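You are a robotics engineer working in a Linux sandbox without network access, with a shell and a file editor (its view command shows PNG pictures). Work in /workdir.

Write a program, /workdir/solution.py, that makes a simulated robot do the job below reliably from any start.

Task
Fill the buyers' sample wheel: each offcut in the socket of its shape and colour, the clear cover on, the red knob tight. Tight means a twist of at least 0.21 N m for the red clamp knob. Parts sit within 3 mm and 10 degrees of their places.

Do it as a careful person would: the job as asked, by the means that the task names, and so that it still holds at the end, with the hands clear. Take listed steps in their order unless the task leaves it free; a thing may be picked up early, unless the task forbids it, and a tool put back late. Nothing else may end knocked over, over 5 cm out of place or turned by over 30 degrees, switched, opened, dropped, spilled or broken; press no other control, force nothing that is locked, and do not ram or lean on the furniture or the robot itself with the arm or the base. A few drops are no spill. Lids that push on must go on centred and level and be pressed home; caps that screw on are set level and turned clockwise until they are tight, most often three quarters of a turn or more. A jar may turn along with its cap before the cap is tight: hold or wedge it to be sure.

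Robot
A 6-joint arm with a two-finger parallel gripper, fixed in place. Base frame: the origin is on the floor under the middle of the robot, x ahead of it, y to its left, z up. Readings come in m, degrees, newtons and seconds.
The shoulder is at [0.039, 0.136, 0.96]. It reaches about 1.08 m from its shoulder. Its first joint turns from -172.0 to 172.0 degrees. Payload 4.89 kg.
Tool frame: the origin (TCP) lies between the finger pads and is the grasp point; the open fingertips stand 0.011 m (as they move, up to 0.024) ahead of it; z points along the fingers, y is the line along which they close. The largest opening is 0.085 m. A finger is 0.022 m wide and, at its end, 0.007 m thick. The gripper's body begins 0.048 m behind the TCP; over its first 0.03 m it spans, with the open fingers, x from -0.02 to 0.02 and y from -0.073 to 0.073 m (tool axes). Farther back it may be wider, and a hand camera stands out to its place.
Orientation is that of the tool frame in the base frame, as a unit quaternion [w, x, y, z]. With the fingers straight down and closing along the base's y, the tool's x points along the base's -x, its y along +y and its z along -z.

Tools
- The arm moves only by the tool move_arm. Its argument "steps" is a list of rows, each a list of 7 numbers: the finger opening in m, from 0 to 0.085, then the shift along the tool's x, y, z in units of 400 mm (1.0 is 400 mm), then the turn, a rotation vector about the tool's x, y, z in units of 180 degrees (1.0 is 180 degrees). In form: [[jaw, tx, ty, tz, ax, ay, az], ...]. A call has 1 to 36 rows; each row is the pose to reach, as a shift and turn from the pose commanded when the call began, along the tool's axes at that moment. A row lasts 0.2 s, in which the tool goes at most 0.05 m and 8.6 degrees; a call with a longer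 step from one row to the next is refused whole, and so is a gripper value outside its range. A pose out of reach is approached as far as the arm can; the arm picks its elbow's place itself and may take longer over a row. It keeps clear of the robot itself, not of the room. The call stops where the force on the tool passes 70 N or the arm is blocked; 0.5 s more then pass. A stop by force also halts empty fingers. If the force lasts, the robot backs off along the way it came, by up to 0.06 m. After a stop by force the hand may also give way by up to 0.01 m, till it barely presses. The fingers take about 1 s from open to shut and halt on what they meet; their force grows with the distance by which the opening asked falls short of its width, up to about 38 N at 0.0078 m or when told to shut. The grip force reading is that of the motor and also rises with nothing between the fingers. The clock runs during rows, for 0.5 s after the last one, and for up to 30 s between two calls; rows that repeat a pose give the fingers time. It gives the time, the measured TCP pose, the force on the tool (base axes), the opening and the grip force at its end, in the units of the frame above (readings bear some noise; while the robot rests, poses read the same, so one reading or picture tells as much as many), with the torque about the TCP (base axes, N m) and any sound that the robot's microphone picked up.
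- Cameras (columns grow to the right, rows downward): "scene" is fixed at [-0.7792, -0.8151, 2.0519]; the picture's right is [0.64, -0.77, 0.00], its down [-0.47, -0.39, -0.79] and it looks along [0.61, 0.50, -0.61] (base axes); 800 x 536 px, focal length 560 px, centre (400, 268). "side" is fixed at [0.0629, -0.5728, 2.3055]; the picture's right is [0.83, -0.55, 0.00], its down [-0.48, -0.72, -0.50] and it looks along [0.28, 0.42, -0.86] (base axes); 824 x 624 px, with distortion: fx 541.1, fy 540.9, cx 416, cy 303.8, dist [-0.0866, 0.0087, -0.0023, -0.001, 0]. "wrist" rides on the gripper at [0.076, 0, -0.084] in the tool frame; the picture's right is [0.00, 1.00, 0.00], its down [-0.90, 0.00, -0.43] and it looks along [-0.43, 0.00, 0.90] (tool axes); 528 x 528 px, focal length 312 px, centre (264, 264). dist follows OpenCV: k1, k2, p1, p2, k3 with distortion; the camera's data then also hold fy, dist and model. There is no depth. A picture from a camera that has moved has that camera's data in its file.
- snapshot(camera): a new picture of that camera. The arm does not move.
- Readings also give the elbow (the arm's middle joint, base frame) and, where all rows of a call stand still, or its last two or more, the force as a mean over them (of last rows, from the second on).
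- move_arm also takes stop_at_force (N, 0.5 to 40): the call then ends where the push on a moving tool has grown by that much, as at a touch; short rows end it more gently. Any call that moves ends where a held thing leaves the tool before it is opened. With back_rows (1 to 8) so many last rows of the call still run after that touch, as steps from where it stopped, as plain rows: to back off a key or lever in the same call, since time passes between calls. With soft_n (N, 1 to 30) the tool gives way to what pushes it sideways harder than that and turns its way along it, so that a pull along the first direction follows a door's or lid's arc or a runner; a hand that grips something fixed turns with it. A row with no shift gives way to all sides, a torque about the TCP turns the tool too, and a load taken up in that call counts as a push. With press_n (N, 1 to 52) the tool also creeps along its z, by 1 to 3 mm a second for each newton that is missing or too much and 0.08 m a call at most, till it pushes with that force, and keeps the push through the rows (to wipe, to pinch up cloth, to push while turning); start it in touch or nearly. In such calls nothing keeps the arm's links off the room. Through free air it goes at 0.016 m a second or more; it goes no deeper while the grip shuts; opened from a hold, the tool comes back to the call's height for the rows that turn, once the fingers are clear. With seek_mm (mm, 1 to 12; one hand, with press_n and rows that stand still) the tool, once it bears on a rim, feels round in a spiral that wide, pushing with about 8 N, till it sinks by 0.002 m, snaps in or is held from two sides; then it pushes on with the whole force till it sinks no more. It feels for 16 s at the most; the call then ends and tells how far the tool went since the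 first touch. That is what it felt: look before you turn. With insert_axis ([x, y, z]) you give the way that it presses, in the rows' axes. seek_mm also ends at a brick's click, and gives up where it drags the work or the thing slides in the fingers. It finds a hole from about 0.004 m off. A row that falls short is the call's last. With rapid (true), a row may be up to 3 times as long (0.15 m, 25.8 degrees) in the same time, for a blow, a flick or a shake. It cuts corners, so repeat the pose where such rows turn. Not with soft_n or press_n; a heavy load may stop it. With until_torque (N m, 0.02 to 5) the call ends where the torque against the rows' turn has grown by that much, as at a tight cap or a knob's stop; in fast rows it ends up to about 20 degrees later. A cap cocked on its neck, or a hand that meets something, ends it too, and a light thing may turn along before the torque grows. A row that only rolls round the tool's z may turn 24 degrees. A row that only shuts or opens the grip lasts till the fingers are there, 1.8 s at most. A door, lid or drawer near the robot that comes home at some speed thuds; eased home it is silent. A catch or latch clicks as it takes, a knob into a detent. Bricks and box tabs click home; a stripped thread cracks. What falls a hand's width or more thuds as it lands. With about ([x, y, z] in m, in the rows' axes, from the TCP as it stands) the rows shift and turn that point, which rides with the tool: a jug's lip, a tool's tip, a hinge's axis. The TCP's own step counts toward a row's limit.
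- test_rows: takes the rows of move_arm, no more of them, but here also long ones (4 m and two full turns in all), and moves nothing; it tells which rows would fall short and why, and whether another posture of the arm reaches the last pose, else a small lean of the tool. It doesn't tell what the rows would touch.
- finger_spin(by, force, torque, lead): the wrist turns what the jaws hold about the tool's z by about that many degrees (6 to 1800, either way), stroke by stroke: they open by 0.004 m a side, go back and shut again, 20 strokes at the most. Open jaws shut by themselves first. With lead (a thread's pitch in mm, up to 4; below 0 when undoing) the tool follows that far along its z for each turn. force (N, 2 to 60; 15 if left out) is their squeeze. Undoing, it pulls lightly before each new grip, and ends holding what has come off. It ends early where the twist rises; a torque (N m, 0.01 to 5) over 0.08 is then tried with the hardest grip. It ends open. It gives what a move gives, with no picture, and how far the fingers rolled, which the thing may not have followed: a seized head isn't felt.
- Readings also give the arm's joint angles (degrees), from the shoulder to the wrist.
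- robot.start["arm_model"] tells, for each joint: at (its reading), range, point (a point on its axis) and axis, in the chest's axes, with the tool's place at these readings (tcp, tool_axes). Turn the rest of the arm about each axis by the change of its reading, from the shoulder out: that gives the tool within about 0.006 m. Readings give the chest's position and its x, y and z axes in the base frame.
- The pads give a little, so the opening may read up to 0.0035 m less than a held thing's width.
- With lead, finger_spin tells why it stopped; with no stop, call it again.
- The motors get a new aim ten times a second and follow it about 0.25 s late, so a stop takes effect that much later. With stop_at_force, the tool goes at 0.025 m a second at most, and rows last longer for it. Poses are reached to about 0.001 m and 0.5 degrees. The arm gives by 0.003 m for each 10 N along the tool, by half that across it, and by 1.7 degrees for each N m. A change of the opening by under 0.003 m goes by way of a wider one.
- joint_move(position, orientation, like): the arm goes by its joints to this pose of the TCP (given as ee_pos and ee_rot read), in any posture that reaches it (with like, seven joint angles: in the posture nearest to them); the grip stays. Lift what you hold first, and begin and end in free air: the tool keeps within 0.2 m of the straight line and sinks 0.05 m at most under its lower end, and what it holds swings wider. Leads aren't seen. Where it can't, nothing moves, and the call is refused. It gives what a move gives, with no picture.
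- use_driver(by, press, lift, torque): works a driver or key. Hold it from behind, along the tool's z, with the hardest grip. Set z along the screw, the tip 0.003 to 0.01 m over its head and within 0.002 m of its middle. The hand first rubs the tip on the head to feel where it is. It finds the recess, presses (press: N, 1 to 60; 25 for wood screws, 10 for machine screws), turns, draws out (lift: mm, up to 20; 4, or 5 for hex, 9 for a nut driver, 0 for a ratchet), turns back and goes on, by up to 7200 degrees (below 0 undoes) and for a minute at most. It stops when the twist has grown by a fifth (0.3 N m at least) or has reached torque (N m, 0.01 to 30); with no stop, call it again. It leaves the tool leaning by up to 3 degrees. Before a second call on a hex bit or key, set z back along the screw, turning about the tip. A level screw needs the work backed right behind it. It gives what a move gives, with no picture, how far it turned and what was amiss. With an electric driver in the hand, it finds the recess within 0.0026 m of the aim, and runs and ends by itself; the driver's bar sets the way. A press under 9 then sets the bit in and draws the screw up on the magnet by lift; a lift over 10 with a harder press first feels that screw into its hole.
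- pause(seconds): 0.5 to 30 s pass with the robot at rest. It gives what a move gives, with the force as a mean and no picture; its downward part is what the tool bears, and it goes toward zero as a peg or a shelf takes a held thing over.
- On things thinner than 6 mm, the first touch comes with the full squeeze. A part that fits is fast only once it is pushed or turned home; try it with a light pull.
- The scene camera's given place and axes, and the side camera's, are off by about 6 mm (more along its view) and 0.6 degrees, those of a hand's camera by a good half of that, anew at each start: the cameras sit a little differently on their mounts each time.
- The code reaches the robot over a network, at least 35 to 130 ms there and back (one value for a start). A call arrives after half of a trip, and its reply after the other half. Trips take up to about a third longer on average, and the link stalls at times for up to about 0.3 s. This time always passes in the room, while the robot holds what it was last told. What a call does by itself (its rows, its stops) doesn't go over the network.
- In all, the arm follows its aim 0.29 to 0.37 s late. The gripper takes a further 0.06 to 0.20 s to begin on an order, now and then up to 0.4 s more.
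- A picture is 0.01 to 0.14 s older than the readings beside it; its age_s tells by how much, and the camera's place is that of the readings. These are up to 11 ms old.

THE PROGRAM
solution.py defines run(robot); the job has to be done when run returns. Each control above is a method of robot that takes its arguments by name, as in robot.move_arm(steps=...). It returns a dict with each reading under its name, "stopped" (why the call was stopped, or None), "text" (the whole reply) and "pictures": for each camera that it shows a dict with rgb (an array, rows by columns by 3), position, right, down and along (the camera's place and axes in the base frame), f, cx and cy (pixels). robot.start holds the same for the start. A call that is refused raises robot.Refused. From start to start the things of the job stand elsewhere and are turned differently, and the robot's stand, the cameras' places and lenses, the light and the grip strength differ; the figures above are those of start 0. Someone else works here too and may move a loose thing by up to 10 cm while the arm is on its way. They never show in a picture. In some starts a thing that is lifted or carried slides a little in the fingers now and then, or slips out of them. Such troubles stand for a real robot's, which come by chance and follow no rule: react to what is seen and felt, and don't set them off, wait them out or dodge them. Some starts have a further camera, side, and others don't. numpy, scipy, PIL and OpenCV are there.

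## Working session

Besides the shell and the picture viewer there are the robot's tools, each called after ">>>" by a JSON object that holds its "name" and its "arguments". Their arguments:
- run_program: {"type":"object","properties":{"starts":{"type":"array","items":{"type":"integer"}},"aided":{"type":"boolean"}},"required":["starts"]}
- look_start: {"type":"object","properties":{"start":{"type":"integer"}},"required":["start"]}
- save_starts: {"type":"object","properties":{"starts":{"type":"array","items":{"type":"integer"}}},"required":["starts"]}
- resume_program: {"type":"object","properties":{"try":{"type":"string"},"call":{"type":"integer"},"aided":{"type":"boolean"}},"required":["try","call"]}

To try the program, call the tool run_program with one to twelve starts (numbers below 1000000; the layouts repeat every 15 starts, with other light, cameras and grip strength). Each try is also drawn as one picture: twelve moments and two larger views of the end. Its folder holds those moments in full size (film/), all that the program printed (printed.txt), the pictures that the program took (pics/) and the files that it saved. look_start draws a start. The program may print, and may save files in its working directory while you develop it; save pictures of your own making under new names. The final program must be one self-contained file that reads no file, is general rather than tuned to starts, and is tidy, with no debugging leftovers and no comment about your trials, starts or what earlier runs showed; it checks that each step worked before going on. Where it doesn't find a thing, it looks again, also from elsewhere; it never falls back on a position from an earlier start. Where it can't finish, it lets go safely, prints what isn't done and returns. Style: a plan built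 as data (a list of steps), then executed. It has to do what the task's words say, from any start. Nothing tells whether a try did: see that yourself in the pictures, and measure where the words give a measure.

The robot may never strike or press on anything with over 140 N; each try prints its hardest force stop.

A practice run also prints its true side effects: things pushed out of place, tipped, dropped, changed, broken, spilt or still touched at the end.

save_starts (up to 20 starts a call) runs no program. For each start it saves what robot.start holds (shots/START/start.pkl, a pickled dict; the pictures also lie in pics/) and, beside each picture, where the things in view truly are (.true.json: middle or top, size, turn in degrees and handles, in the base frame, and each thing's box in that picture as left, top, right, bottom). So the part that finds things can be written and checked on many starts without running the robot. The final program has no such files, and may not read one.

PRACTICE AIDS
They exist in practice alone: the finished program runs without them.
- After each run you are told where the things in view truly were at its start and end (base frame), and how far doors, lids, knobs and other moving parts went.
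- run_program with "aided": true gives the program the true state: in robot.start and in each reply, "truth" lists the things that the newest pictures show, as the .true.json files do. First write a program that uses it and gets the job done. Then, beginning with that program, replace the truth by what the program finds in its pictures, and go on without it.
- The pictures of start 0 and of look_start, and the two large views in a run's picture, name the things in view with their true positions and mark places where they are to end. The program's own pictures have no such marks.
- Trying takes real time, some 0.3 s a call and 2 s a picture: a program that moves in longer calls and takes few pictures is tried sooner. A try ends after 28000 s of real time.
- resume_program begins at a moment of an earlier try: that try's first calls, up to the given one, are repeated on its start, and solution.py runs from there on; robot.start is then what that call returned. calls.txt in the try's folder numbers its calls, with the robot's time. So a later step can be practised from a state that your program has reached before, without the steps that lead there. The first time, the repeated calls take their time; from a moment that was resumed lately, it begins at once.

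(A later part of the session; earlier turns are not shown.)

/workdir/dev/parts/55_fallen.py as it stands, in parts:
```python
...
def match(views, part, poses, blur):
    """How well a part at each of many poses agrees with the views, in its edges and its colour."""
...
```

>>> {"name": "run_program", "arguments": {"starts": [48,49,50,51,52,53,54,59], "aided": true}}

```text
start 48: the program ran to its end; ended at 584 s after 286 calls; force stops 0; side effects: none; picture: runs/013_start48/film.png
truly, at the start (base frame, m): sample wheel middle [0.702, -0.27, 0.786], turned -89.0 degrees; brass hexagon middle [0.674, 0.186, 0.76], turned 3.0 degrees; aluminium square middle [0.932, 0.022, 0.76], turned 28.0 degrees; copper round middle [0.692, -0.056, 0.764], turned 105.0 degrees; cast iron pentagon middle [0.498, -0.1, 0.76], turned 17.0 degrees; nylon rod middle [0.88, -0.014, 0.76], turned -59.0 degrees; rusty steel flat middle [0.615, -0.104, 0.76], turned 177.0 degrees; zinc triangle middle [0.663, 0.06, 0.764], turned 107.0 degrees; bakelite oval middle [0.497, 0.079, 0.76], turned 172.0 degrees; lead half round middle [0.566, 0.088, 0.76], turned 141.0 degrees; clear cover disc middle [0.744, -0.496, 0.756], turned -92.0 degrees; red clamp knob middle [0.539, -0.647, 0.749], turned 86.0 degrees
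truly, at the end (base frame, m): sample wheel middle [0.702, -0.27, 0.786], turned -89.0 degrees; brass hexagon middle [0.636, -0.271, 0.772], turned -29.0 degrees; aluminium square middle [0.653, -0.313, 0.772], turned -49.0 degrees; copper round middle [0.692, -0.335, 0.772], turned 81.0 degrees; cast iron pentagon middle [0.735, -0.325, 0.772], turned 31.0 degrees; nylon rod middle [0.764, -0.291, 0.772], turned -78.0 degrees; rusty steel flat middle [0.764, -0.246, 0.772], turned 111.0 degrees; zinc triangle middle [0.733, -0.21, 0.772], turned 31.0 degrees; bakelite oval middle [0.69, -0.206, 0.772], turned -168.0 degrees; lead half round middle [0.651, -0.229, 0.772], turned -129.0 degrees; clear cover disc middle [0.702, -0.269, 0.805], turned -76.0 degrees; red clamp knob middle [0.702, -0.27, 0.826], turned 104.0 degrees; offcut tray middle [0.73, 0.03, 0.746], turned -90.0 degrees
done: the wheel is filled and clamped
cpu 46 calls 287

start 49: the program ran to its end; ended at 718 s after 353 calls; force stops 0; side effects: none; picture: runs/013_start49/film.png
truly, at the start (base frame, m): sample wheel middle [0.787, -0.273, 0.786], turned -91.0 degrees; brass hexagon middle [0.959, 0.149, 0.76], turned 107.0 degrees; aluminium square middle [0.906, -0.006, 0.764], turned 105.0 degrees; copper round middle [0.675, 0.056, 0.76], turned -141.0 degrees; cast iron pentagon middle [0.93, -0.236, 0.76], turned 177.0 degrees; nylon rod middle [0.966, -0.163, 0.76], turned -58.0 degrees; rusty steel flat middle [0.978, -0.034, 0.76], turned -73.0 degrees; zinc triangle middle [0.977, 0.03, 0.76], turned 162.0 degrees; bakelite oval middle [0.91, 0.143, 0.76], turned 68.0 degrees; lead half round middle [0.602, -0.092, 0.76], turned -82.0 degrees;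 clear cover disc middle [0.852, -0.602, 0.756], turned -78.0 degrees; red clamp knob middle [0.687, -0.63, 0.749], turned -161.0 degrees; offcut tray middle [0.83, -0.02, 0.746], turned -90.0 degrees
truly, at the end (base frame, m): sample wheel middle [0.787, -0.273, 0.786], turned -91.0 degrees; brass hexagon middle [0.721, -0.272, 0.772], turned -151.0 degrees; aluminium square middle [0.736, -0.315, 0.772], turned 129.0 degrees; copper round middle [0.774, -0.338, 0.772], turned 178.0 degrees; cast iron pentagon middle [0.819, -0.332, 0.772], turned 172.0 degrees; nylon rod middle [0.849, -0.297, 0.772], turned 43.0 degrees; rusty steel flat middle [0.85, -0.252, 0.772], turned 109.0 degrees; zinc triangle middle [0.824, -0.217, 0.772], turned -90.0 degrees; bakelite oval middle [0.777, -0.209, 0.772], turned 10.0 degrees; lead half round middle [0.738, -0.231, 0.772], turned -131.0 degrees; clear cover disc middle [0.788, -0.273, 0.805], turned 101.0 degrees; red clamp knob middle [0.787, -0.273, 0.826], turned -148.0 degrees; offcut tray middle [0.83, -0.02, 0.746], turned -90.0 degrees
the aluminium square in its socket: the aluminium square left the fingers
the aluminium square in its socket: the aluminium square left the fingers
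done: the wheel is filled and clamped
cpu 140 calls 354

start 50: the program ran to its end; ended at 580 s after 292 calls; force stops 0; side effects: none; picture: runs/013_start50/film.png
truly, at the start (base frame, m): sample wheel middle [0.668, -0.271, 0.786], turned -5.0 degrees; brass hexagon middle [0.833, -0.223, 0.76], turned 120.0 degrees; aluminium square middle [0.623, -0.102, 0.76], turned 171.0 degrees; copper round middle [0.731, -0.088, 0.764], turned 115.0 degrees; cast iron pentagon middle [0.883, 0.142, 0.76], turned -65.0 degrees; nylon rod middle [0.88, -0.174, 0.76], turned -178.0 degrees; rusty steel flat middle [0.601, 0.046, 0.76], turned 167.0 degrees; zinc triangle middle [0.782, -0.001, 0.764], turned -128.0 degrees; bakelite oval middle [0.813, 0.05, 0.764], turned 171.0 degrees; lead half round middle [0.84, -0.397, 0.76], turned 17.0 degrees; clear cover disc middle [0.781, -0.536, 0.756], turned -94.0 degrees; red clamp knob middle [0.645, -0.746, 0.749], turned 127.0 degrees
truly, at the end (base frame, m): sample wheel middle [0.668, -0.271, 0.786], turned -5.0 degrees; brass hexagon middle [0.662, -0.336, 0.772], turned 114.0 degrees; aluminium square middle [0.705, -0.325, 0.772], turned -146.0 degrees; copper round middle [0.732, -0.288, 0.772], turned 100.0 degrees; cast iron pentagon middle [0.729, -0.244, 0.772], turned -100.0 degrees; nylon rod middle [0.696, -0.212, 0.772], turned 172.0 degrees; rusty steel flat middle [0.651, -0.207, 0.772], turned -166.0 degrees; zinc triangle middle [0.616, -0.234, 0.772], turned -126.0 degrees; bakelite oval middle [0.602, -0.275, 0.772], turned 94.0 degrees; lead half round middle [0.622, -0.316, 0.772], turned -46.0 degrees; clear cover disc middle [0.667, -0.27, 0.805], turned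 -84.0 degrees; red clamp knob middle [0.668, -0.271, 0.826], turned -61.0 degrees; offcut tray middle [0.78, -0.02, 0.746], turned -90.0 degrees
done: the wheel is filled and clamped
cpu 44 calls 293

start 51: the program ran to its end; ended at 586 s after 297 calls; force stops 0; side effects: none; picture: runs/013_start51/film.png
truly, at the start (base frame, m): sample wheel middle [0.729, -0.294, 0.786], turned -89.0 degrees; brass hexagon middle [0.566, -0.371, 0.76], turned 107.0 degrees; aluminium square middle [0.642, -0.074, 0.764], turned 168.0 degrees; copper round middle [0.639, -0.031, 0.764], turned -34.0 degrees; cast iron pentagon middle [0.564, 0.058, 0.76], turned -177.0 degrees; nylon rod middle [0.829, 0.168, 0.76], turned -121.0 degrees; rusty steel flat middle [0.788, -0.02, 0.764], turned -7.0 degrees; zinc triangle middle [0.69, -0.009, 0.764], turned 50.0 degrees; bakelite oval middle [0.939, -0.042, 0.76], turned -85.0 degrees; lead half round middle [0.791, -0.159, 0.76], turned -15.0 degrees; clear cover disc middle [0.753, -0.586, 0.756], turned -89.0 degrees; red clamp knob middle [0.58, -0.459, 0.749], turned 137.0 degrees; offcut tray middle [0.73, -0.02, 0.746], turned -90.0 degrees
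truly, at the end (base frame, m): sample wheel middle [0.729, -0.294, 0.786], turned -89.0 degrees; brass hexagon middle [0.662, -0.296, 0.772], turned 150.0 degrees; aluminium square middle [0.678, -0.338, 0.772], turned 131.0 degrees; copper round middle [0.719, -0.359, 0.772], turned -13.0 degrees; cast iron pentagon middle [0.763, -0.352, 0.772], turned 177.0 degrees; nylon rod middle [0.791, -0.316, 0.772], turned -155.0 degrees; rusty steel flat middle [0.79, -0.27, 0.772], turned -69.0 degrees; zinc triangle middle [0.758, -0.234, 0.772], turned 31.0 degrees; bakelite oval middle [0.716, -0.23, 0.772], turned 11.0 degrees; lead half round middle [0.678, -0.254, 0.772], turned -129.0 degrees; clear cover disc middle [0.728, -0.294, 0.805], turned -73.0 degrees; red clamp knob middle [0.729, -0.294, 0.826], turned 153.0 degrees; offcut tray middle [0.73, -0.02, 0.746], turned -90.0 degrees
done: the wheel is filled and clamped
cpu 46 calls 298

start 52: the program ran to its end; ended at 554 s after 286 calls; force stops 0; side effects: none; picture: runs/013_start52/film.png
truly, at the start (base frame, m): sample wheel middle [0.77, -0.245, 0.786], turned -90.0 degrees; brass hexagon middle [0.962, 0.048, 0.76], turned 105.0 degrees; aluminium square middle [0.901, 0.176, 0.76], turned 177.0 degrees; copper round middle [0.573, -0.153, 0.76], turned -93.0 degrees; cast iron pentagon middle [0.616, -0.287, 0.76], turned 11.0 degrees; nylon rod middle [0.651, 0.077, 0.76], turned -117.0 degrees; rusty steel flat middle [0.908, -0.161, 0.76], turned 144.0 degrees; zinc triangle middle [0.631, -0.138, 0.76], turned 87.0 degrees; bakelite oval middle [0.702, 0.08, 0.764], turned 138.0 degrees; lead half round middle [0.708, -0.019, 0.764], turned -30.0 degrees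; clear cover disc middle [0.791, -0.526, 0.756], turned -167.0 degrees; red clamp knob middle [0.614, -0.363, 0.749], turned -156.0 degrees
truly, at the end (base frame, m): sample wheel middle [0.77, -0.245, 0.786], turned -90.0 degrees; brass hexagon middle [0.704, -0.244, 0.772], turned 91.0 degrees; aluminium square middle [0.72, -0.287, 0.772], turned 130.0 degrees; copper round middle [0.759, -0.309, 0.772], turned -103.0 degrees; cast iron pentagon middle [0.802, -0.301, 0.772], turned 29.0 degrees; nylon rod middle [0.832, -0.267, 0.772], turned -153.0 degrees; rusty steel flat middle [0.831, -0.222, 0.772], turned 110.0 degrees; zinc triangle middle [0.801, -0.186, 0.772], turned 30.0 degrees; bakelite oval middle [0.758, -0.18, 0.772], turned -170.0 degrees; lead half round middle [0.72, -0.203, 0.772], turned -129.0 degrees; clear cover disc middle [0.769, -0.245, 0.805], turned -152.0 degrees; red clamp knob middle [0.77, -0.245, 0.826], turned -154.0 degrees; offcut tray middle [0.78, 0.03, 0.746], turned -90.0 degrees
done: the wheel is filled and clamped
cpu 45 calls 287

start 53: the program ran to its end; ended at 580 s after 288 calls; force stops 0; side effects: none; picture: runs/013_start53/film.png
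truly, at the start (base frame, m): sample wheel middle [0.845, -0.413, 0.786], turned -99.0 degrees; brass hexagon middle [0.771, -0.147, 0.764], turned -169.0 degrees; aluminium square middle [0.871, 0.069, 0.76], turned -29.0 degrees; copper round middle [0.693, -0.374, 0.76], turned 66.0 degrees; cast iron pentagon middle [0.58, -0.058, 0.76], turned -83.0 degrees; nylon rod middle [0.901, -0.26, 0.76], turned 75.0 degrees; rusty steel flat middle [0.801, -0.225, 0.764], turned -180.0 degrees; zinc triangle middle [0.645, -0.181, 0.76], turned 103.0 degrees; bakelite oval middle [0.981, -0.069, 0.76], turned 78.0 degrees; lead half round middle [0.771, -0.028, 0.764], turned -88.0 degrees; clear cover disc middle [0.831, -0.647, 0.756], turned -89.0 degrees; red clamp knob middle [0.596, -0.837, 0.749], turned 43.0 degrees
truly, at the end (base frame, m): sample wheel middle [0.845, -0.413, 0.786], turned -99.0 degrees; brass hexagon middle [0.78, -0.402, 0.772], turned -158.0 degrees; aluminium square middle [0.789, -0.446, 0.772], turned -58.0 degrees; copper round middle [0.824, -0.474, 0.772], turned 76.0 degrees; cast iron pentagon middle [0.868, -0.474, 0.772], turned 92.0 degrees; nylon rod middle [0.903, -0.445, 0.772], turned 75.0 degrees; rusty steel flat middle [0.91, -0.4, 0.772], turned -78.0 degrees; zinc triangle middle [0.886, -0.359, 0.772], turned 21.0 degrees; bakelite oval middle [0.845, -0.347, 0.772], turned 1.0 degrees; lead half round middle [0.803, -0.363, 0.772], turned -138.0 degrees; clear cover disc middle [0.845, -0.413, 0.805], turned -9.0 degrees; red clamp knob middle [0.845, -0.413, 0.826], turned 120.0 degrees; offcut tray middle [0.83, -0.12, 0.746], turned -90.0 degrees
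done: the wheel is filled and clamped
cpu 45 calls 289

start 54: the program ran to its end; ended at 573 s after 289 calls; force stops 0; side effects: none; picture: runs/013_start54/film.png
truly, at the start (base frame, m): sample wheel middle [0.788, -0.399, 0.786], turned 7.0 degrees; brass hexagon middle [0.82, -0.1, 0.764], turned 54.0 degrees; aluminium square middle [1.025, -0.02, 0.76], turned -10.0 degrees; copper round middle [0.782, -0.157, 0.764], turned 170.0 degrees; cast iron pentagon middle [0.626, -0.115, 0.76], turned -155.0 degrees; nylon rod middle [0.717, -0.017, 0.764], turned -62.0 degrees; rusty steel flat middle [0.621, 0.035, 0.76], turned 151.0 degrees; zinc triangle middle [0.915, -0.242, 0.76], turned 120.0 degrees; bakelite oval middle [0.972, -0.104, 0.76], turned -109.0 degrees; lead half round middle [0.553, -0.316, 0.76], turned 123.0 degrees; clear cover disc middle [0.806, -0.66, 0.756], turned -92.0 degrees; red clamp knob middle [0.612, -0.637, 0.749], turned 131.0 degrees
truly, at the end (base frame, m): sample wheel middle [0.788, -0.399, 0.786], turned 7.0 degrees; brass hexagon middle [0.796, -0.465, 0.772], turned 68.0 degrees; aluminium square middle [0.836, -0.444, 0.772], turned 47.0 degrees; copper round middle [0.853, -0.402, 0.772], turned 168.0 degrees; cast iron pentagon middle [0.84, -0.36, 0.772], turned -159.0 degrees; rusty steel flat middle [0.757, -0.341, 0.772], turned -152.0 degrees; zinc triangle middle [0.725, -0.376, 0.772], turned 127.0 degrees; bakelite oval middle [0.725, -0.419, 0.772], turned -72.0 degrees; lead half round middle [0.753, -0.454, 0.772], turned -32.0 degrees; clear cover disc middle [0.788, -0.4, 0.805], turned 35.0 degrees; red clamp knob middle [0.788, -0.399, 0.826], turned 136.0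 degrees; offcut tray middle [0.78, -0.12, 0.746], turned -90.0 degrees
done: the wheel is filled and clamped
cpu 43 calls 290

start 59: the program ran to its end; ended at 622 s after 307 calls; force stops 0; side effects: none; picture: runs/013_start59/film.png
truly, at the start (base frame, m): sample wheel middle [0.58, -0.309, 0.786], turned -6.0 degrees; brass hexagon middle [0.633, -0.115, 0.76], turned -138.0 degrees; aluminium square middle [1.039, -0.016, 0.76], turned -85.0 degrees; copper round middle [0.916, -0.028, 0.76], turned 53.0 degrees; cast iron pentagon middle [0.795, -0.375, 0.76], turned -73.0 degrees; nylon rod middle [0.684, -0.063, 0.764], turned -161.0 degrees; rusty steel flat middle [0.893, -0.343, 0.76], turned -111.0 degrees; zinc triangle middle [0.69, 0.011, 0.764], turned -65.0 degrees; bakelite oval middle [0.804, 0.152, 0.76], turned -100.0 degrees; lead half round middle [0.823, -0.309, 0.76], turned -176.0 degrees; clear cover disc middle [0.794, -0.549, 0.756], turned -90.0 degrees; red clamp knob middle [0.74, -0.772, 0.749], turned -28.0 degrees
truly, at the end (base frame, m): sample wheel middle [0.58, -0.309, 0.786], turned -6.0 degrees; brass hexagon middle [0.573, -0.375, 0.772], turned -127.0 degrees; aluminium square middle [0.617, -0.364, 0.772], turned -146.0 degrees; copper round middle [0.644, -0.327, 0.772], turned 23.0 degrees; cast iron pentagon middle [0.641, -0.282, 0.772], turned -102.0 degrees; nylon rod middle [0.608, -0.25, 0.772], turned 174.0 degrees; rusty steel flat middle [0.563, -0.246, 0.772], turned 14.0 degrees; zinc triangle middle [0.527, -0.268, 0.772], turned -5.0 degrees; bakelite oval middle [0.514, -0.314, 0.772], turned 95.0 degrees; lead half round middle [0.533, -0.355, 0.772], turned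 -46.0 degrees; clear cover disc middle [0.581, -0.309, 0.805], turned 26.0 degrees; red clamp knob middle [0.58, -0.309, 0.826], turned 130.0 degrees; offcut tray middle [0.773, -0.05, 0.746], turned -88.0 degrees
done: the wheel is filled and clamped
cpu 49 calls 308
```

```bash
cd /workdir; grep -h "is_at nylon" runs/013_start54/trace.txt; python - <<'E'
import re,glob,collections,numpy as np
M=collections.defaultdict(list)
for f in sorted(glob.glob('runs/013*/trace.txt')):
    seen=collections.Counter()
    for l in open(f):
        m=re.match(r'is_at (.{8}) (\w+) m (\S+) d \[(.*?)\] TRUE \[(.*?)\].*tilt (\d+)',l)
        if m:
            seen[m[1]]+=1; M[m[1]].append((float(m[3]),m[2][0],seen[m[1]],np.array(m[4].split(),float)[2]))
for k,v in M.items(): print(k,'first',sorted(x[0] for x in v if x[2]==1),'\n   later',sorted(x[0] for x in v if x[2]>1),'F',[x for x in v if x[1]=='F'],'dz',min(x[3] for x in v),max(x[3] for x in v))
E
grep -c seek_mm runs/013*/trace.txt; ls runs/013_start54 runs/013_start54/film
```

```text
is_at nylon ro True m 1.14 d [0.  0.  0.2] TRUE [0.802, -0.335, 0.772] yaw -73.0 tilt 0
is_at nylon ro True m 1.08 d [ 0.5 -0.3  1.3] TRUE [0.802, -0.335, 0.772] yaw -73.0 tilt 0
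copper r first [0.98, 1.17, 1.18, 1.19, 1.21, 1.22, 1.25, 1.28] 
   later [1.0, 1.02, 1.03, 1.03, 1.08, 1.09, 1.09, 1.11] F [] dz -0.7 2.2
aluminiu first [0.32, 0.85, 1.16, 1.22, 1.28, 1.29, 1.32, 1.37] 
   later [0.97, 1.03, 1.04, 1.04, 1.04, 1.04, 1.07, 1.09, 1.23] F [(0.32, 'F', 1, np.float64(-3.4))] dz -3.4 1.5
brass he first [1.06, 1.12, 1.12, 1.14, 1.15, 1.15, 1.17, 1.2] 
   later [0.95, 0.96, 0.97, 0.98, 0.98, 0.99, 1.0, 1.09] F [] dz -1.4 1.7
rusty st first [0.95, 0.96, 1.07, 1.07, 1.13, 1.23, 1.23, 1.35] 
   later [1.12, 1.13, 1.17, 1.17, 1.17, 1.2, 1.21, 1.27] F [] dz -0.6 1.6
nylon ro first [0.77, 1.05, 1.14, 1.16, 1.18, 1.18, 1.27, 1.4] 
   later [0.74, 0.89, 0.9, 1.08, 1.08, 1.11, 1.13, 1.13] F [] dz -0.8 1.6
cast iro first [0.94, 0.96, 1.04, 1.08, 1.11, 1.12, 1.13, 1.2] 
   later [0.9, 0.92, 1.0, 1.02, 1.02, 1.03, 1.06, 1.1] F [] dz -1.7 1.0
lead hal first [1.25, 1.3, 1.32, 1.38, 1.39, 1.39, 1.4, 1.4] 
   later [0.96, 1.04, 1.11, 1.13, 1.17, 1.18, 1.24, 1.24] F [] dz -0.9 1.9
bakelite first [1.0, 1.16, 1.18, 1.21, 1.24, 1.25, 1.26, 1.27] 
   later [0.95, 0.95, 1.06, 1.07, 1.08, 1.08, 1.1, 1.14] F [] dz -0.6 1.6
zinc tri first [0.97, 0.99, 1.09, 1.09, 1.13, 1.14, 1.15, 1.16] 
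   later [0.85, 0.85, 0.87, 0.89, 0.97, 0.97, 1.0, 1.04] F [] dz -1.9 3.3
clear co first [1.19, 1.23, 1.24, 1.26, 1.26, 1.27, 1.28, 1.28] 
   later [] F [] dz 0.3 2.6
red clam first [1.21, 1.22, 1.26, 1.26, 1.26, 1.28, 1.28, 1.3] 
   later [1.2, 1.22, 1.22, 1.24, 1.24, 1.24, 1.25, 1.26] F [] dz -0.1 1.7
runs/013_start48/trace.txt:0
runs/013_start49/trace.txt:0
runs/013_start50/trace.txt:3
runs/013_start51/trace.txt:5
runs/013_start52/trace.txt:0
runs/013_start53/trace.txt:1
runs/013_start54/trace.txt:1
runs/013_start59/trace.txt:1
runs/013_start54:
calls.txt
film
film.png
log.pkl
pics
printed.txt
solution.py
trace.txt

runs/013_start54/film:
00_0s.png
01_27s.png
02_63s.png
03_87s.png
04_112s.png
05_133s.png
06_169s.png
07_200s.png
08_253s.png
09_322s.png
10_377s.png
11_573s.png
```

View /workdir/runs/013_start54/film.png

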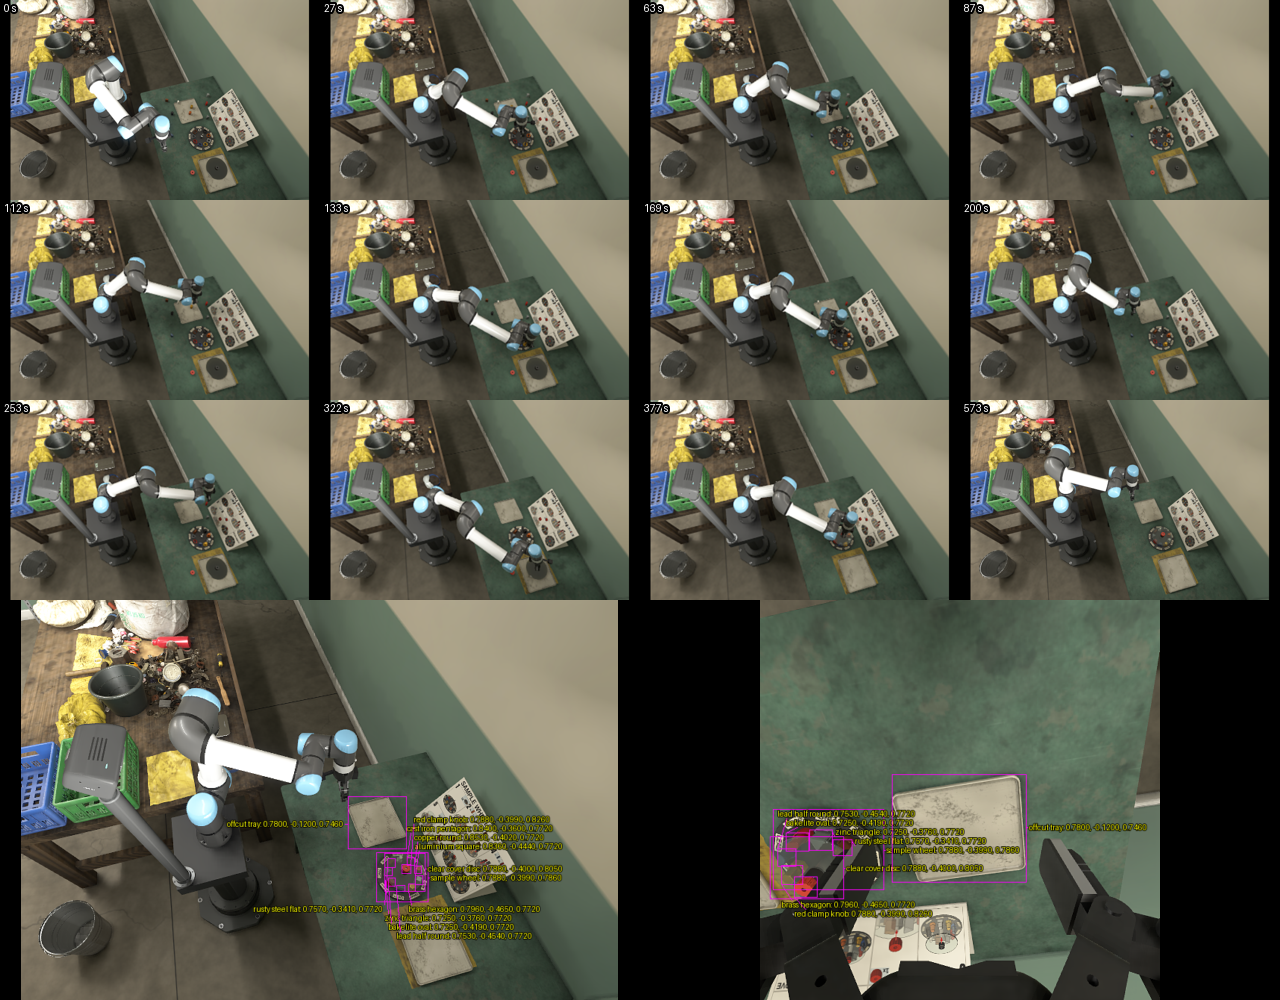

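```bash
cd /workdir && a=$(grep -n "plan_move alumin" runs/013_start49/trace.txt | head -1 | cut -d: -f1); b=$(grep -n "plan_move brass" runs/013_start49/trace.txt | head -1 | cut -d: -f1); sed -n ${a},${b}p runs/013_start49/trace.txt | grep -v "snapshot\|sightings\|fit_wheel" | cut -c1-190 | sed 's/the commanded pose.*//' 
```

```text
plan_move aluminium square cost 0 exact 1 w 20.0 o 31.0 lean 0
  #47 move_arm 10  t 86.4 [0.9061, -0.0052, 0.8668] F [0.4, -0.1, -0.7] w 0.0306 0.1 
verify aluminiu m 1.28 d [-0.2 -1.7  0. ] [905.5  -5.6 764.1] yaw 16.8 tilt 0.0 TRUE [0.906, -0.006, 0.764] yaw 105.0 tilt 0
verify aluminiu m 1.28 d [-0.  -0.1  0. ] [905.6  -5.6 764. ] yaw 16.9 tilt 0.0 TRUE [0.906, -0.006, 0.764] yaw 105.0 tilt 0
  #49 move_arm 1  t 88.2 [0.9058, -0.0062, 0.8273] F [1.4, 0.1, -0.2] w 0.0306 0.0 
verify aluminiu m 1.25 d [-0.1 -0.4 -0. ] [905.4  -6.  764.1] yaw 15.2 tilt 0.0 TRUE [0.906, -0.006, 0.764] yaw 105.0 tilt 0
verify aluminiu m 1.24 d [ 0.1  0.  -0. ] [905.5  -6.  764. ] yaw 15.2 tilt 0.0 TRUE [0.906, -0.006, 0.764] yaw 105.0 tilt 0
  #51 move_arm 1  t 89.8 [0.9054, -0.0064, 0.8244] F [-0.4, -0.2, -0.6] w 0.0306 0.0 
  #52 move_arm 8 {'stop_at_force': 4} t 92.0 [0.9047, -0.0055, 0.7842] F [-0.6, 0.2, -0.2] w 0.0306 0.1 
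verify aluminiu m 1.31 d [0.5 0.1 0.1] [905.9  -5.9 764.2] yaw 15.1 tilt 0.0 TRUE [0.906, -0.006, 0.764] yaw 105.0 tilt 0
  #54 move_arm 1  t 93.0 [0.9069, -0.006, 0.7852] F [-0.6, -0.7, 0.5] w 0.0306 0.0 
  #55 move_arm 1  t 94.3 [0.9069, -0.006, 0.7854] F [-0.2, 0.2, 0.1] w 0.02 43.8 mean force: [0.15, -0.15, 0.21]
  #57 move_arm 4  t 95.8 [0.9058, -0.0051, 0.8518] F [0.1, 0.7, -0.7] w 0.02 44.0 
  #58 move_arm 20  t 100.9 [0.7362, -0.3151, 0.859] F [-0.1, -0.2, -0.9] w 0.0001 35.3 stopped in row 20: the held thing left the tool; 
  #59 move_arm 3  t 102.1 [0.7362, -0.315, 0.8592] F [0.1, -0.8, -0.8] w 0.0001 35.5 mean force: [0.08, -0.08, -0.09]
  #60 move_arm 1  t 103.0 [0.7365, -0.315, 0.8642] F [0.4, 0.5, 0.3] w 0.0001 35.2 
PRINT the aluminium square in its socket: the aluminium square left the fingers
  #61 move_arm 1  t 103.8 [0.7362, -0.3151, 0.8806] F [0.2, 0.6, -0.3] w 0.0001 35.5 
  #62 move_arm 21  t 108.7 [0.711, -0.3007, 0.9352] F [0.5, -0.1, 0.2] w 0.0851 0.0 
  #64 move_arm 12  t 111.8 [0.7418, -0.3043, 0.937] F [-0.4, -0.3, 0.8] w 0.0851 0.2 
  #66 move_arm 13  t 115.2 [0.727, -0.3111, 0.9389] F [0.1, 0.5, -0.3] w 0.0851 0.1 
  #68 move_arm 13  t 118.5 [0.7315, -0.3243, 0.9374] F [0.4, -0.3, -1.3] w 0.0851 0.1 
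is_at aluminiu False m 0.32 d [ 0.1 -0.1 -3.4] TRUE [0.571, -0.283, 0.75] yaw 89.0 tilt 90
verify aluminiu m 1.26 d [ 0.3 -0.2 -0.1] [ 569.1 -283.6  750. ] yaw -90.7 tilt 90.0 TRUE [0.571, -0.283, 0.75] yaw 89.0 tilt 90
find_fallen aluminiu m 1.26 [ 569.1 -283.6  750. ] yaw -90.7 tilt 90.0 TRUE [0.571, -0.283, 0.75] yaw 89.0 tilt 90
plan_move aluminium square NONE
plan_move aluminium square cost 15 exact 0 w 20.2 o 31.3 lean 47
  #70 move_arm 16  t 152.4 [0.6116, -0.284, 0.8359] F [-0.2, 0.2, 0.1] w 0.0317 0.0 
verify aluminiu m 1.13 d [0.4 1.3 0. ] [ 569.5 -282.6  750. ] yaw -89.7 tilt 90.0 TRUE [0.571, -0.283, 0.75] yaw 89.0 tilt 90
verify aluminiu m 0.85 d [-0.  0. -0.] [ 569.2 -282.1  760. ] yaw 88.5 tilt 0.0 TRUE [0.571, -0.283, 0.75] yaw 89.0 tilt 90
  #72 move_arm 1  t 154.0 [0.5868, -0.284, 0.8079] F [0.2, -0.3, -0.6] w 0.0317 0.1 
verify aluminiu m 1.32 d [ 2.1 -0.1  0. ] [ 571.6 -282.5  750.1] yaw -90.3 tilt 90.0 TRUE [0.571, -0.283, 0.75] yaw 89.0 tilt 90
verify aluminiu m 1.32 d [ 2.1 -0.1  0. ] [ 571.6 -282.5  750.1] yaw -90.3 tilt 90.0 TRUE [0.571, -0.283, 0.75] yaw 89.0 tilt 90
  #74 move_arm 1  t 155.6 [0.5891, -0.2823, 0.8069] F [-1.0, 0.0, 0.2] w 0.0317 0.0 
  #75 move_arm 9 {'stop_at_force': 4} t 158.1 [0.5878, -0.2824, 0.7676] F [-0.6, 0.2, -0.7] w 0.0317 0.0 
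verify aluminiu m 1.26 d [-0.  -0.2  0. ] [ 571.6 -282.9  750.1] yaw -89.7 tilt 90.0 TRUE [0.571, -0.283, 0.75] yaw 89.0 tilt 90
  #77 move_arm 1  t 159.1 [0.589, -0.2831, 0.7664] F [0.3, 0.7, -1.1] w 0.0317 0.1 
  #78 move_arm 1  t 160.5 [0.5889, -0.2831, 0.7665] F [-0.4, 0.6, 0.5] w 0.0196 43.7 mean force: [-0.02, -0.01, 0.3]
  #80 move_arm 4  t 162.0 [0.5885, -0.283, 0.8313] F [-0.1, -0.4, 0.2] w 0.0 30.7 
  #81 move_arm 3  t 162.8 [0.5885, -0.283, 0.8311] F [-0.3, -0.6, 0.2] w 0.0 35.1 mean force: [-0.17, 0.47, 0.36] / stopped in row 1: the held thing left the tool; 
  #82 move_arm 1  t 163.6 [0.5882, -0.2813, 0.8362] F [-0.2, 0.5, -0.8] w 0.0 35.6 
PRINT the aluminium square in its socket: the aluminium square left the fingers
  #83 move_arm 3  t 164.8 [0.5907, -0.2828, 0.8801] F [-0.2, 0.5, 0.3] w 0.0 35.8 
  #84 move_arm 34  t 172.3 [0.5656, -0.2668, 0.9355] F [-0.8, -0.6, -0.2] w 0.0851 0.0 
  #86 move_arm 12  t 175.5 [0.596, -0.2742, 0.9377] F [-0.9, -0.4, 0.6] w 0.0851 0.1 
  #88 move_arm 13  t 178.9 [0.5833, -0.2777, 0.9385] F [0.5, 0.5, 0.4] w 0.0851 0.1 
  #90 move_arm 13  t 182.3 [0.5865, -0.2942, 0.937] F [-0.6, -0.2, -0.6] w 0.0851 0.0 
verify aluminiu m 1.22 d [-0.   0.1 -0.1] [ 586.  -308.3  750.7] yaw -94.0 tilt 90.0 TRUE [0.587, -0.308, 0.75] yaw 82.0 tilt 90
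find_fallen aluminiu m 1.22 [ 586.  -308.3  750.7] yaw -94.0 tilt 90.0 TRUE [0.587, -0.308, 0.75] yaw 82.0 tilt 90
plan_move aluminium square NONE
plan_move aluminium square cost 14 exact 0 w 21.2 o 32.6 lean 43
  #92 move_arm 15  t 215.9 [0.6264, -0.3109, 0.8385] F [-0.5, -0.3, -0.3] w 0.0329 0.1 
verify aluminiu m 1.29 d [ 0.6  0.3 -0. ] [ 586.6 -308.2  750.7] yaw -93.6 tilt 90.0 TRUE [0.587, -0.308, 0.75] yaw 82.0 tilt 90
verify aluminiu m 0.87 d [ 0.   0.4 -0. ] [ 583.6 -306.7  760. ] yaw 85.5 tilt 0.0 TRUE [0.587, -0.308, 0.75] yaw 82.0 tilt 90
  #94 move_arm 1  t 217.6 [0.6026, -0.3087, 0.8091] F [-0.2, -0.5, -0.3] w 0.0329 0.1 
verify aluminiu m 1.36 d [ 0.1 -0.2  0. ] [ 586.8 -308.2  750.7] yaw -94.1 tilt 90.0 TRUE [0.587, -0.308, 0.75] yaw 82.0 tilt 90
verify aluminiu m 1.36 d [ 0.1 -0.2  0. ] [ 586.8 -308.2  750.7] yaw -94.1 tilt 90.0 TRUE [0.587, -0.308, 0.75] yaw 82.0 tilt 90
  #96 move_arm 1  t 219.2 [0.6017, -0.3092, 0.8074] F [-0.2, 0.0, -0.8] w 0.0329 0.1 
  #97 move_arm 9 {'stop_at_force': 4} t 221.6 [0.6008, -0.3107, 0.7669] F [-0.4, 0.9, 0.0] w 0.0329 0.0 
verify aluminiu m 1.38 d [-0.3 -0.4  0. ] [ 586.5 -308.6  750.8] yaw -94.2 tilt 90.0 TRUE [0.587, -0.308, 0.75] yaw 82.0 tilt 90
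  #99 move_arm 1  t 222.6 [0.6014, -0.3099, 0.7671] F [0.3, 0.7, 0.1] w 0.0329 0.2 
  #100 move_arm 1  t 223.9 [0.6022, -0.309, 0.7672] F [-0.2, 0.5, 0.7] w 0.0194 43.3 mean force: [0.22, -0.11, 0.09]
  #102 move_arm 4  t 225.4 [0.6015, -0.3087, 0.8327] F [0.0, 0.0, 0.2] w 0.0194 44.2 
find_held d [ 0.  0. -0.] rv[-0.1  0.  -0. ] m 1.00 [ 586.  -307.5  816.4] yaw -96.8 tilt 89.8 TRUE [0.586, -0.308, 0.815] yaw -136.0 tilt 90
  #104 move_arm 17  t 229.9 [0.5682, -0.2502, 0.8424] F [-0.2, 0.1, -1.0] w 0.0194 43.7 
find_held d [-1.   0.  -0.7] rv[-3.6  0.  -3.3] m 0.63 [ 579.7 -260.5  828.1] yaw -40.5 tilt 179.7 TRUE [0.582, -0.262, 0.827] yaw 139.0 tilt 1
  #106 move_arm 2  t 231.2 [0.5684, -0.2489, 0.7999] F [-0.3, 0.7, -0.6] w 0.0194 44.4 
  #107 move_arm 8 {'stop_at_force': 3} t 233.2 [0.569, -0.2484, 0.7756] F [-0.5, 1.0, 1.6] w 0.0194 43.9 stopped in row 7: the force on the tool changed by as much as was asked; the commande
  #108 move_arm 1  t 234.5 [0.569, -0.2484, 0.7756] F [0.0, 0.2, 1.0] w 0.0293 0.2 mean force: [0.0, 0.22, 0.28]
  #109 move_arm 4  t 235.9 [0.5688, -0.2491, 0.8428] F [0.3, -0.4, 0.1] w 0.0293 0.0 
set_down done
plan_move aluminium square cost 0 exact 1 w 20.0 o 31.0 lean 0
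  #110 move_arm 7  t 238.0 [0.582, -0.259, 0.8588] F [-0.2, 0.1, -0.8] w 0.0314 0.0 
verify aluminiu m 1.42 d [ 1.  -0.6  0. ] [ 581.  -260.6  760. ] yaw -45.7 tilt 0.0 TRUE [0.582, -0.261, 0.76] yaw 135.0 tilt 0
verify aluminiu m 1.43 d [-0.1 -0.2 -0. ] [ 581.  -260.6  760. ] yaw -45.3 tilt 0.0 TRUE [0.582, -0.261, 0.76] yaw 135.0 tilt 0
  #112 move_arm 1  t 239.6 [0.5793, -0.2601, 0.8226] F [-0.2, 0.0, 0.2] w 0.0314 0.2 
verify aluminiu m 1.38 d [0.4 0.1 0. ] [ 581.5 -260.4  760. ] yaw -43.8 tilt 0.0 TRUE [0.582, -0.261, 0.76] yaw 135.0 tilt 0
verify aluminiu m 1.38 d [0. 0. 0.] [ 581.5 -260.4  760. ] yaw -43.7 tilt 0.0 TRUE [0.582, -0.261, 0.76] yaw 135.0 tilt 0
  #114 move_arm 1  t 241.3 [0.5828, -0.2613, 0.8209] F [0.2, -0.3, 0.1] w 0.0314 0.0 
  #115 move_arm 9 {'stop_at_force': 4} t 243.7 [0.5814, -0.2591, 0.7812] F [-0.2, 1.1, 0.2] w 0.0314 0.1 
verify aluminiu m 1.37 d [-0.  -0.4  0.1] [ 581.4 -260.8  760.1] yaw -44.4 tilt 0.0 TRUE [0.582, -0.261, 0.76] yaw 135.0 tilt 0
  #117 move_arm 1  t 244.7 [0.5811, -0.2614, 0.7813] F [0.2, -0.6, -0.5] w 0.0314 0.0 
  #118 move_arm 1  t 246.1 [0.5811, -0.2614, 0.7814] F [0.1, -0.1, -0.4] w 0.0196 43.7 mean force: [-0.04, 0.06, 0.2]
  #120 move_arm 4  t 247.7 [0.582, -0.262, 0.8472] F [0.5, 0.2, -1.2] w 0.0196 44.2 
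  #121 move_arm 7  t 249.8 [0.7346, -0.3138, 0.8593] F [-1.0, 1.3, -1.1] w 0.0196 44.0 
find_held d [ 0.  0. -0.] rv[-0.   0.   0.2] m 1.00 [ 734.3 -313.6  837.9] yaw -50.5 tilt 0.3 TRUE [0.734, -0.313, 0.838] yaw 130.0 tilt 0
  #123 move_arm 8 {'stop_at_force': 6} t 252.2 [0.7377, -0.3135, 0.8182] F [-0.3, 0.0, -1.0] w 0.0196 43.8 
find_held d [-0.  0. -0.] rv[-0.   0.  -0.1] m 0.89 [ 737.6 -313.5  796.9] yaw -50.4 tilt 0.2 TRUE [0.738, -0.313, 0.797] yaw 130.0 tilt 0
  #125 move_arm 2 {'stop_at_force': 6} t 253.4 [0.737, -0.3145, 0.8115] F [0.0, -0.1, 0.5] w 0.0196 43.6 
find_held d [ 0.1 -0.  -0. ] rv[0.  0.  0.1] m 0.98 [ 736.7 -314.3  790.2] yaw -50.5 tilt 0.2 TRUE [0.737, -0.314, 0.79] yaw 130.0 tilt 0
  #127 move_arm 1 {'stop_at_force': 6} t 254.5 [0.7358, -0.3146, 0.8107] F [0.0, -0.3, -0.6] w 0.0196 44.1 
  #128 move_arm 5 {'stop_at_force': 6} t 256.4 [0.7358, -0.3149, 0.7934] F [0.3, -0.7, 0.7] w 0.0196 44.0 stopped in row 5: the force on the tool changed by as much as was asked; the command
  #129 move_arm 1  t 257.4 [0.7357, -0.3136, 0.7937] F [-0.3, -0.6, -0.2] w 0.0285 0.1 mean force: [-0.13, -0.1, 0.02]
  #130 move_arm 4  t 258.8 [0.7357, -0.3138, 0.8578] F [0.2, 1.0, -0.6] w 0.0285 0.0 
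is_at aluminiu True m 1.23 d [ 0.1 -0.2  0.4] TRUE [0.736, -0.315, 0.772] yaw 129.0 tilt 0
plan_move brass hexagon cost 10 exact 1 w 22.0 o 33.0 lean 10
```

```bash
cd /workdir && for r in 50 51 53 54 59; do echo == $r; grep -B6 -A2 seek_mm runs/013_start$r/trace.txt | grep "find_held\|seek_mm\|is_at" | cut -c1-330 | sed 's/mean force.*since the first touch//; s/the commanded pose.*//' | cut -c1-200; done; grep -h "is_at alum.*False" runs/013*/trace.txt -H
```

```text
== 50
find_held d [ 0.  0. -0.] rv[0. 0. 0.] m 0.89 [ 732.1 -288.6  789.7] yaw -30.3 tilt 0.3 TRUE [0.731, -0.288, 0.79] yaw 99.0 tilt 1
find_held d [-0. -0. -0.] rv[-0.  0. -0.] m 0.87 [ 732.6 -288.8  778.2] yaw -30.8 tilt 0.5 TRUE [0.731, -0.288, 0.778] yaw 99.0 tilt 0
  #45 move_arm 5 {'press_n': 10, 'seek_mm': 4} t 95.5 [0.7335, -0.2892, 0.7928] F [-7.7, 4.1, 7.6] w 0.0219 38.5 : [0.0015, -0.0007, 0.0]
find_held d [ 0. -0. -0.] rv[0.  0.  0.1] m 0.73 [ 661.8 -336.6  789.8] yaw -5.2 tilt 0.0 TRUE [0.661, -0.336, 0.79] yaw 114.0 tilt 0
find_held d [ 0.1  0.  -0. ] rv[-0.  0. -0.] m 0.70 [ 661.9 -335.7  783.6] yaw -5.7 tilt 0.4 TRUE [0.661, -0.336, 0.784] yaw 113.0 tilt 0
  #91 move_arm 5 {'press_n': 10, 'seek_mm': 4} t 150.7 [0.6629, -0.3364, 0.7929] F [-0.3, -0.4, 0.0] w 0.0217 39.4 : [0.0004, -0.0003, -0.0107] / stopped in row 5: it sank and bears again, or is held 
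find_held d [-0.  0.  0.] rv[ 0. -0. -0.] m 0.69 [ 602.9 -275.6  790.4] yaw -85.2 tilt 0.0 TRUE [0.602, -0.274, 0.79] yaw 94.0 tilt 0
find_held d [0.1 0.  0. ] rv[-0.  0. -0.] m 0.74 [ 603.3 -277.   783.4] yaw -85.7 tilt 0.1 TRUE [0.603, -0.275, 0.784] yaw 94.0 tilt 0
  #203 move_arm 5 {'press_n': 10, 'seek_mm': 4} t 283.0 [0.6023, -0.2764, 0.7927] F [-0.3, -0.3, -0.2] w 0.0164 38.5 : [-0.0008, -0.0006, -0.0113] / stopped in row 5: it sank and bears again, or is he
== 51
find_held d [0.2 0.  0. ] rv[0.  0.  0.1] m 0.96 [ 680.2 -339.5  789.2] yaw -49.0 tilt 0.2 TRUE [0.68, -0.338, 0.789] yaw 131.0 tilt 0
find_held d [-0.1 -0.  -0.1] rv[-0.   0.  -0.5] m 0.90 [ 679.4 -338.4  783. ] yaw -48.9 tilt 0.2 TRUE [0.679, -0.337, 0.783] yaw 130.0 tilt 0
  #67 move_arm 5 {'press_n': 10, 'seek_mm': 4} t 124.9 [0.6782, -0.3386, 0.7939] F [8.6, -5.2, 4.9] w 0.0195 25.7 : [-0.0018, -0.0006, 0.0001]
find_held d [0. 0. 0.] rv[0.  0.  0.1] m 0.96 [ 789.1 -271.9  790.5] yaw -69.3 tilt 0.3 TRUE [0.789, -0.27, 0.79] yaw -70.0 tilt 0
find_held d [ 0.1 -0.   0. ] rv[-0.   0.  -0.2] m 0.91 [ 789.7 -270.8  784.1] yaw -68.6 tilt 0.2 TRUE [0.789, -0.269, 0.784] yaw -70.0 tilt 0
  #113 move_arm 5 {'press_n': 10, 'seek_mm': 4} t 182.5 [0.7913, -0.2712, 0.7928] F [-1.3, -1.1, -0.2] w 0.014 25.7 : [0.0016, 0.0, 0.0] / stopped in row 5: it sank and bears again, or is held from tw
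find_held d [ 0.1  0.  -0. ] rv[0.  0.  0.5] m 0.86 [ 763.  -350.7  790.5] yaw -41.5 tilt 0.1 TRUE [0.761, -0.352, 0.79] yaw 176.0 tilt 0
find_held d [-0.1  0.   0. ] rv[-0.  0. -0.] m 0.78 [ 763.8 -350.1  783.2] yaw -40.8 tilt 0.2 TRUE [0.762, -0.351, 0.784] yaw 177.0 tilt 0
  #159 move_arm 5 {'press_n': 10, 'seek_mm': 4} t 243.1 [0.7648, -0.3505, 0.7928] F [-0.2, -0.7, 0.4] w 0.0237 26.2 : [0.0008, -0.0005, -0.0109] / stopped in row 5: it sank and bears again, or is held
find_held d [ 0. -0.  0.] rv[ 0.  -0.   0.1] m 0.81 [ 716.6 -230.3  790.6] yaw 10.9 tilt 0.3 TRUE [0.715, -0.23, 0.791] yaw 10.0 tilt 0
find_held d [-0.  0. -0.] rv[0.  0.  0.1] m 0.78 [ 715.  -232.   785.9] yaw 10.8 tilt 0.2 TRUE [0.714, -0.232, 0.786] yaw 10.0 tilt 0
  #205 move_arm 5 {'press_n': 10, 'seek_mm': 4} t 298.0 [0.7143, -0.2306, 0.7943] F [-1.4, -0.2, 0.6] w 0.0164 25.9 : [0.0009, 0.002, -0.0139] / stopped in row 5: it sank and bears again, or is held f
find_held d [ 0.1 -0.   0. ] rv[0.  0.  0.2] m 0.61 [ 758.  -241.3  791.1] yaw 150.8 tilt 0.3 TRUE [0.757, -0.235, 0.795] yaw 31.0 tilt 0
find_held d [ 0. -0.  0.] rv[0.  0.  0.4] m 0.61 [ 756.6 -241.2  782.7] yaw 150.9 tilt 0.2 TRUE [0.755, -0.235, 0.786] yaw 31.0 tilt 0
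  #229 move_arm 5 {'press_n': 10, 'seek_mm': 4} t 325.9 [0.76, -0.2396, 0.7925] F [0.3, -0.2, 0.6] w 0.0227 26.1 : [0.0031, 0.0012, -0.014] / stopped in row 5: it sank and bears again, or is held from
find_held d [-0.1  0.  -3. ] rv[0.  0.  0.3] m 0.60 [ 760.  -240.1  771.6] yaw 150.6 tilt 0.2 TRUE [0.758, -0.234, 0.772] yaw 31.0 tilt 0
== 53
find_held d [0.3 0.1 0.1] rv[0.  0.  0.1] m 0.49 [ 890.1 -362.   789.2] yaw -99.3 tilt 0.1 TRUE [0.885, -0.36, 0.789] yaw 21.0 tilt 0
find_held d [0.1 0.  0. ] rv[0.  0.  0.2] m 0.55 [ 890.2 -361.7  784.4] yaw -99.2 tilt 0.3 TRUE [0.886, -0.36, 0.784] yaw 21.0 tilt 0
  #221 move_arm 5 {'press_n': 10, 'seek_mm': 4} t 306.5 [0.8894, -0.3623, 0.7925] F [-0.1, 0.2, 0.8] w 0.0228 33.0 : [-0.0002, 0.0011, -0.0118] / stopped in row 5: it sank and bears again, or is held 
== 54
find_held d [-0. -0. -0.] rv[-0.   0.  -0.4] m 0.80 [ 757.4 -338.7  790. ] yaw 27.7 tilt 0.2 TRUE [0.757, -0.339, 0.79] yaw -152.0 tilt 0
find_held d [-0.  0. -0.] rv[0.  0.  0.2] m 0.85 [ 757.9 -341.   782.2] yaw 27.5 tilt 0.3 TRUE [0.757, -0.342, 0.782] yaw -152.0 tilt 0
  #111 move_arm 5 {'press_n': 10, 'seek_mm': 4} t 168.7 [0.757, -0.3397, 0.7926] F [0.2, -0.5, 0.2] w 0.0141 21.5 : [-0.0008, 0.0016, 0.0001] / stopped in row 5: it sank and bears again, or is held fr
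== 59
find_held d [ 0.1 -0.   0. ] rv[ 0.  -0.  -0.4] m 0.85 [ 527.8 -269.2  790.4] yaw -4.9 tilt 0.3 TRUE [0.529, -0.269, 0.787] yaw -5.0 tilt 0
find_held d [-0.  0. -0.] rv[ 0.  -0.  -0.1] m 0.86 [ 527.2 -268.3  787. ] yaw -5.3 tilt 0.3 TRUE [0.528, -0.268, 0.784] yaw -6.0 tilt 0
  #239 move_arm 5 {'press_n': 10, 'seek_mm': 4} t 341.2 [0.525, -0.2673, 0.7961] F [0.8, -1.1, -0.2] w 0.0226 20.9 : [-0.0018, 0.0009, 0.0001] / stopped in row 5: it sank and bears again, or is held f
find_held d [ 0.  0. -0.] rv[ 0.  -0.  -0.4] m 0.93 [ 525.2 -267.5  775.4] yaw -4.8 tilt 1.3 TRUE [0.526, -0.268, 0.772] yaw -5.0 tilt 1
runs/013_start49/trace.txt:is_at aluminiu False m 0.32 d [ 0.1 -0.1 -3.4] TRUE [0.571, -0.283, 0.75] yaw 89.0 tilt 90
```

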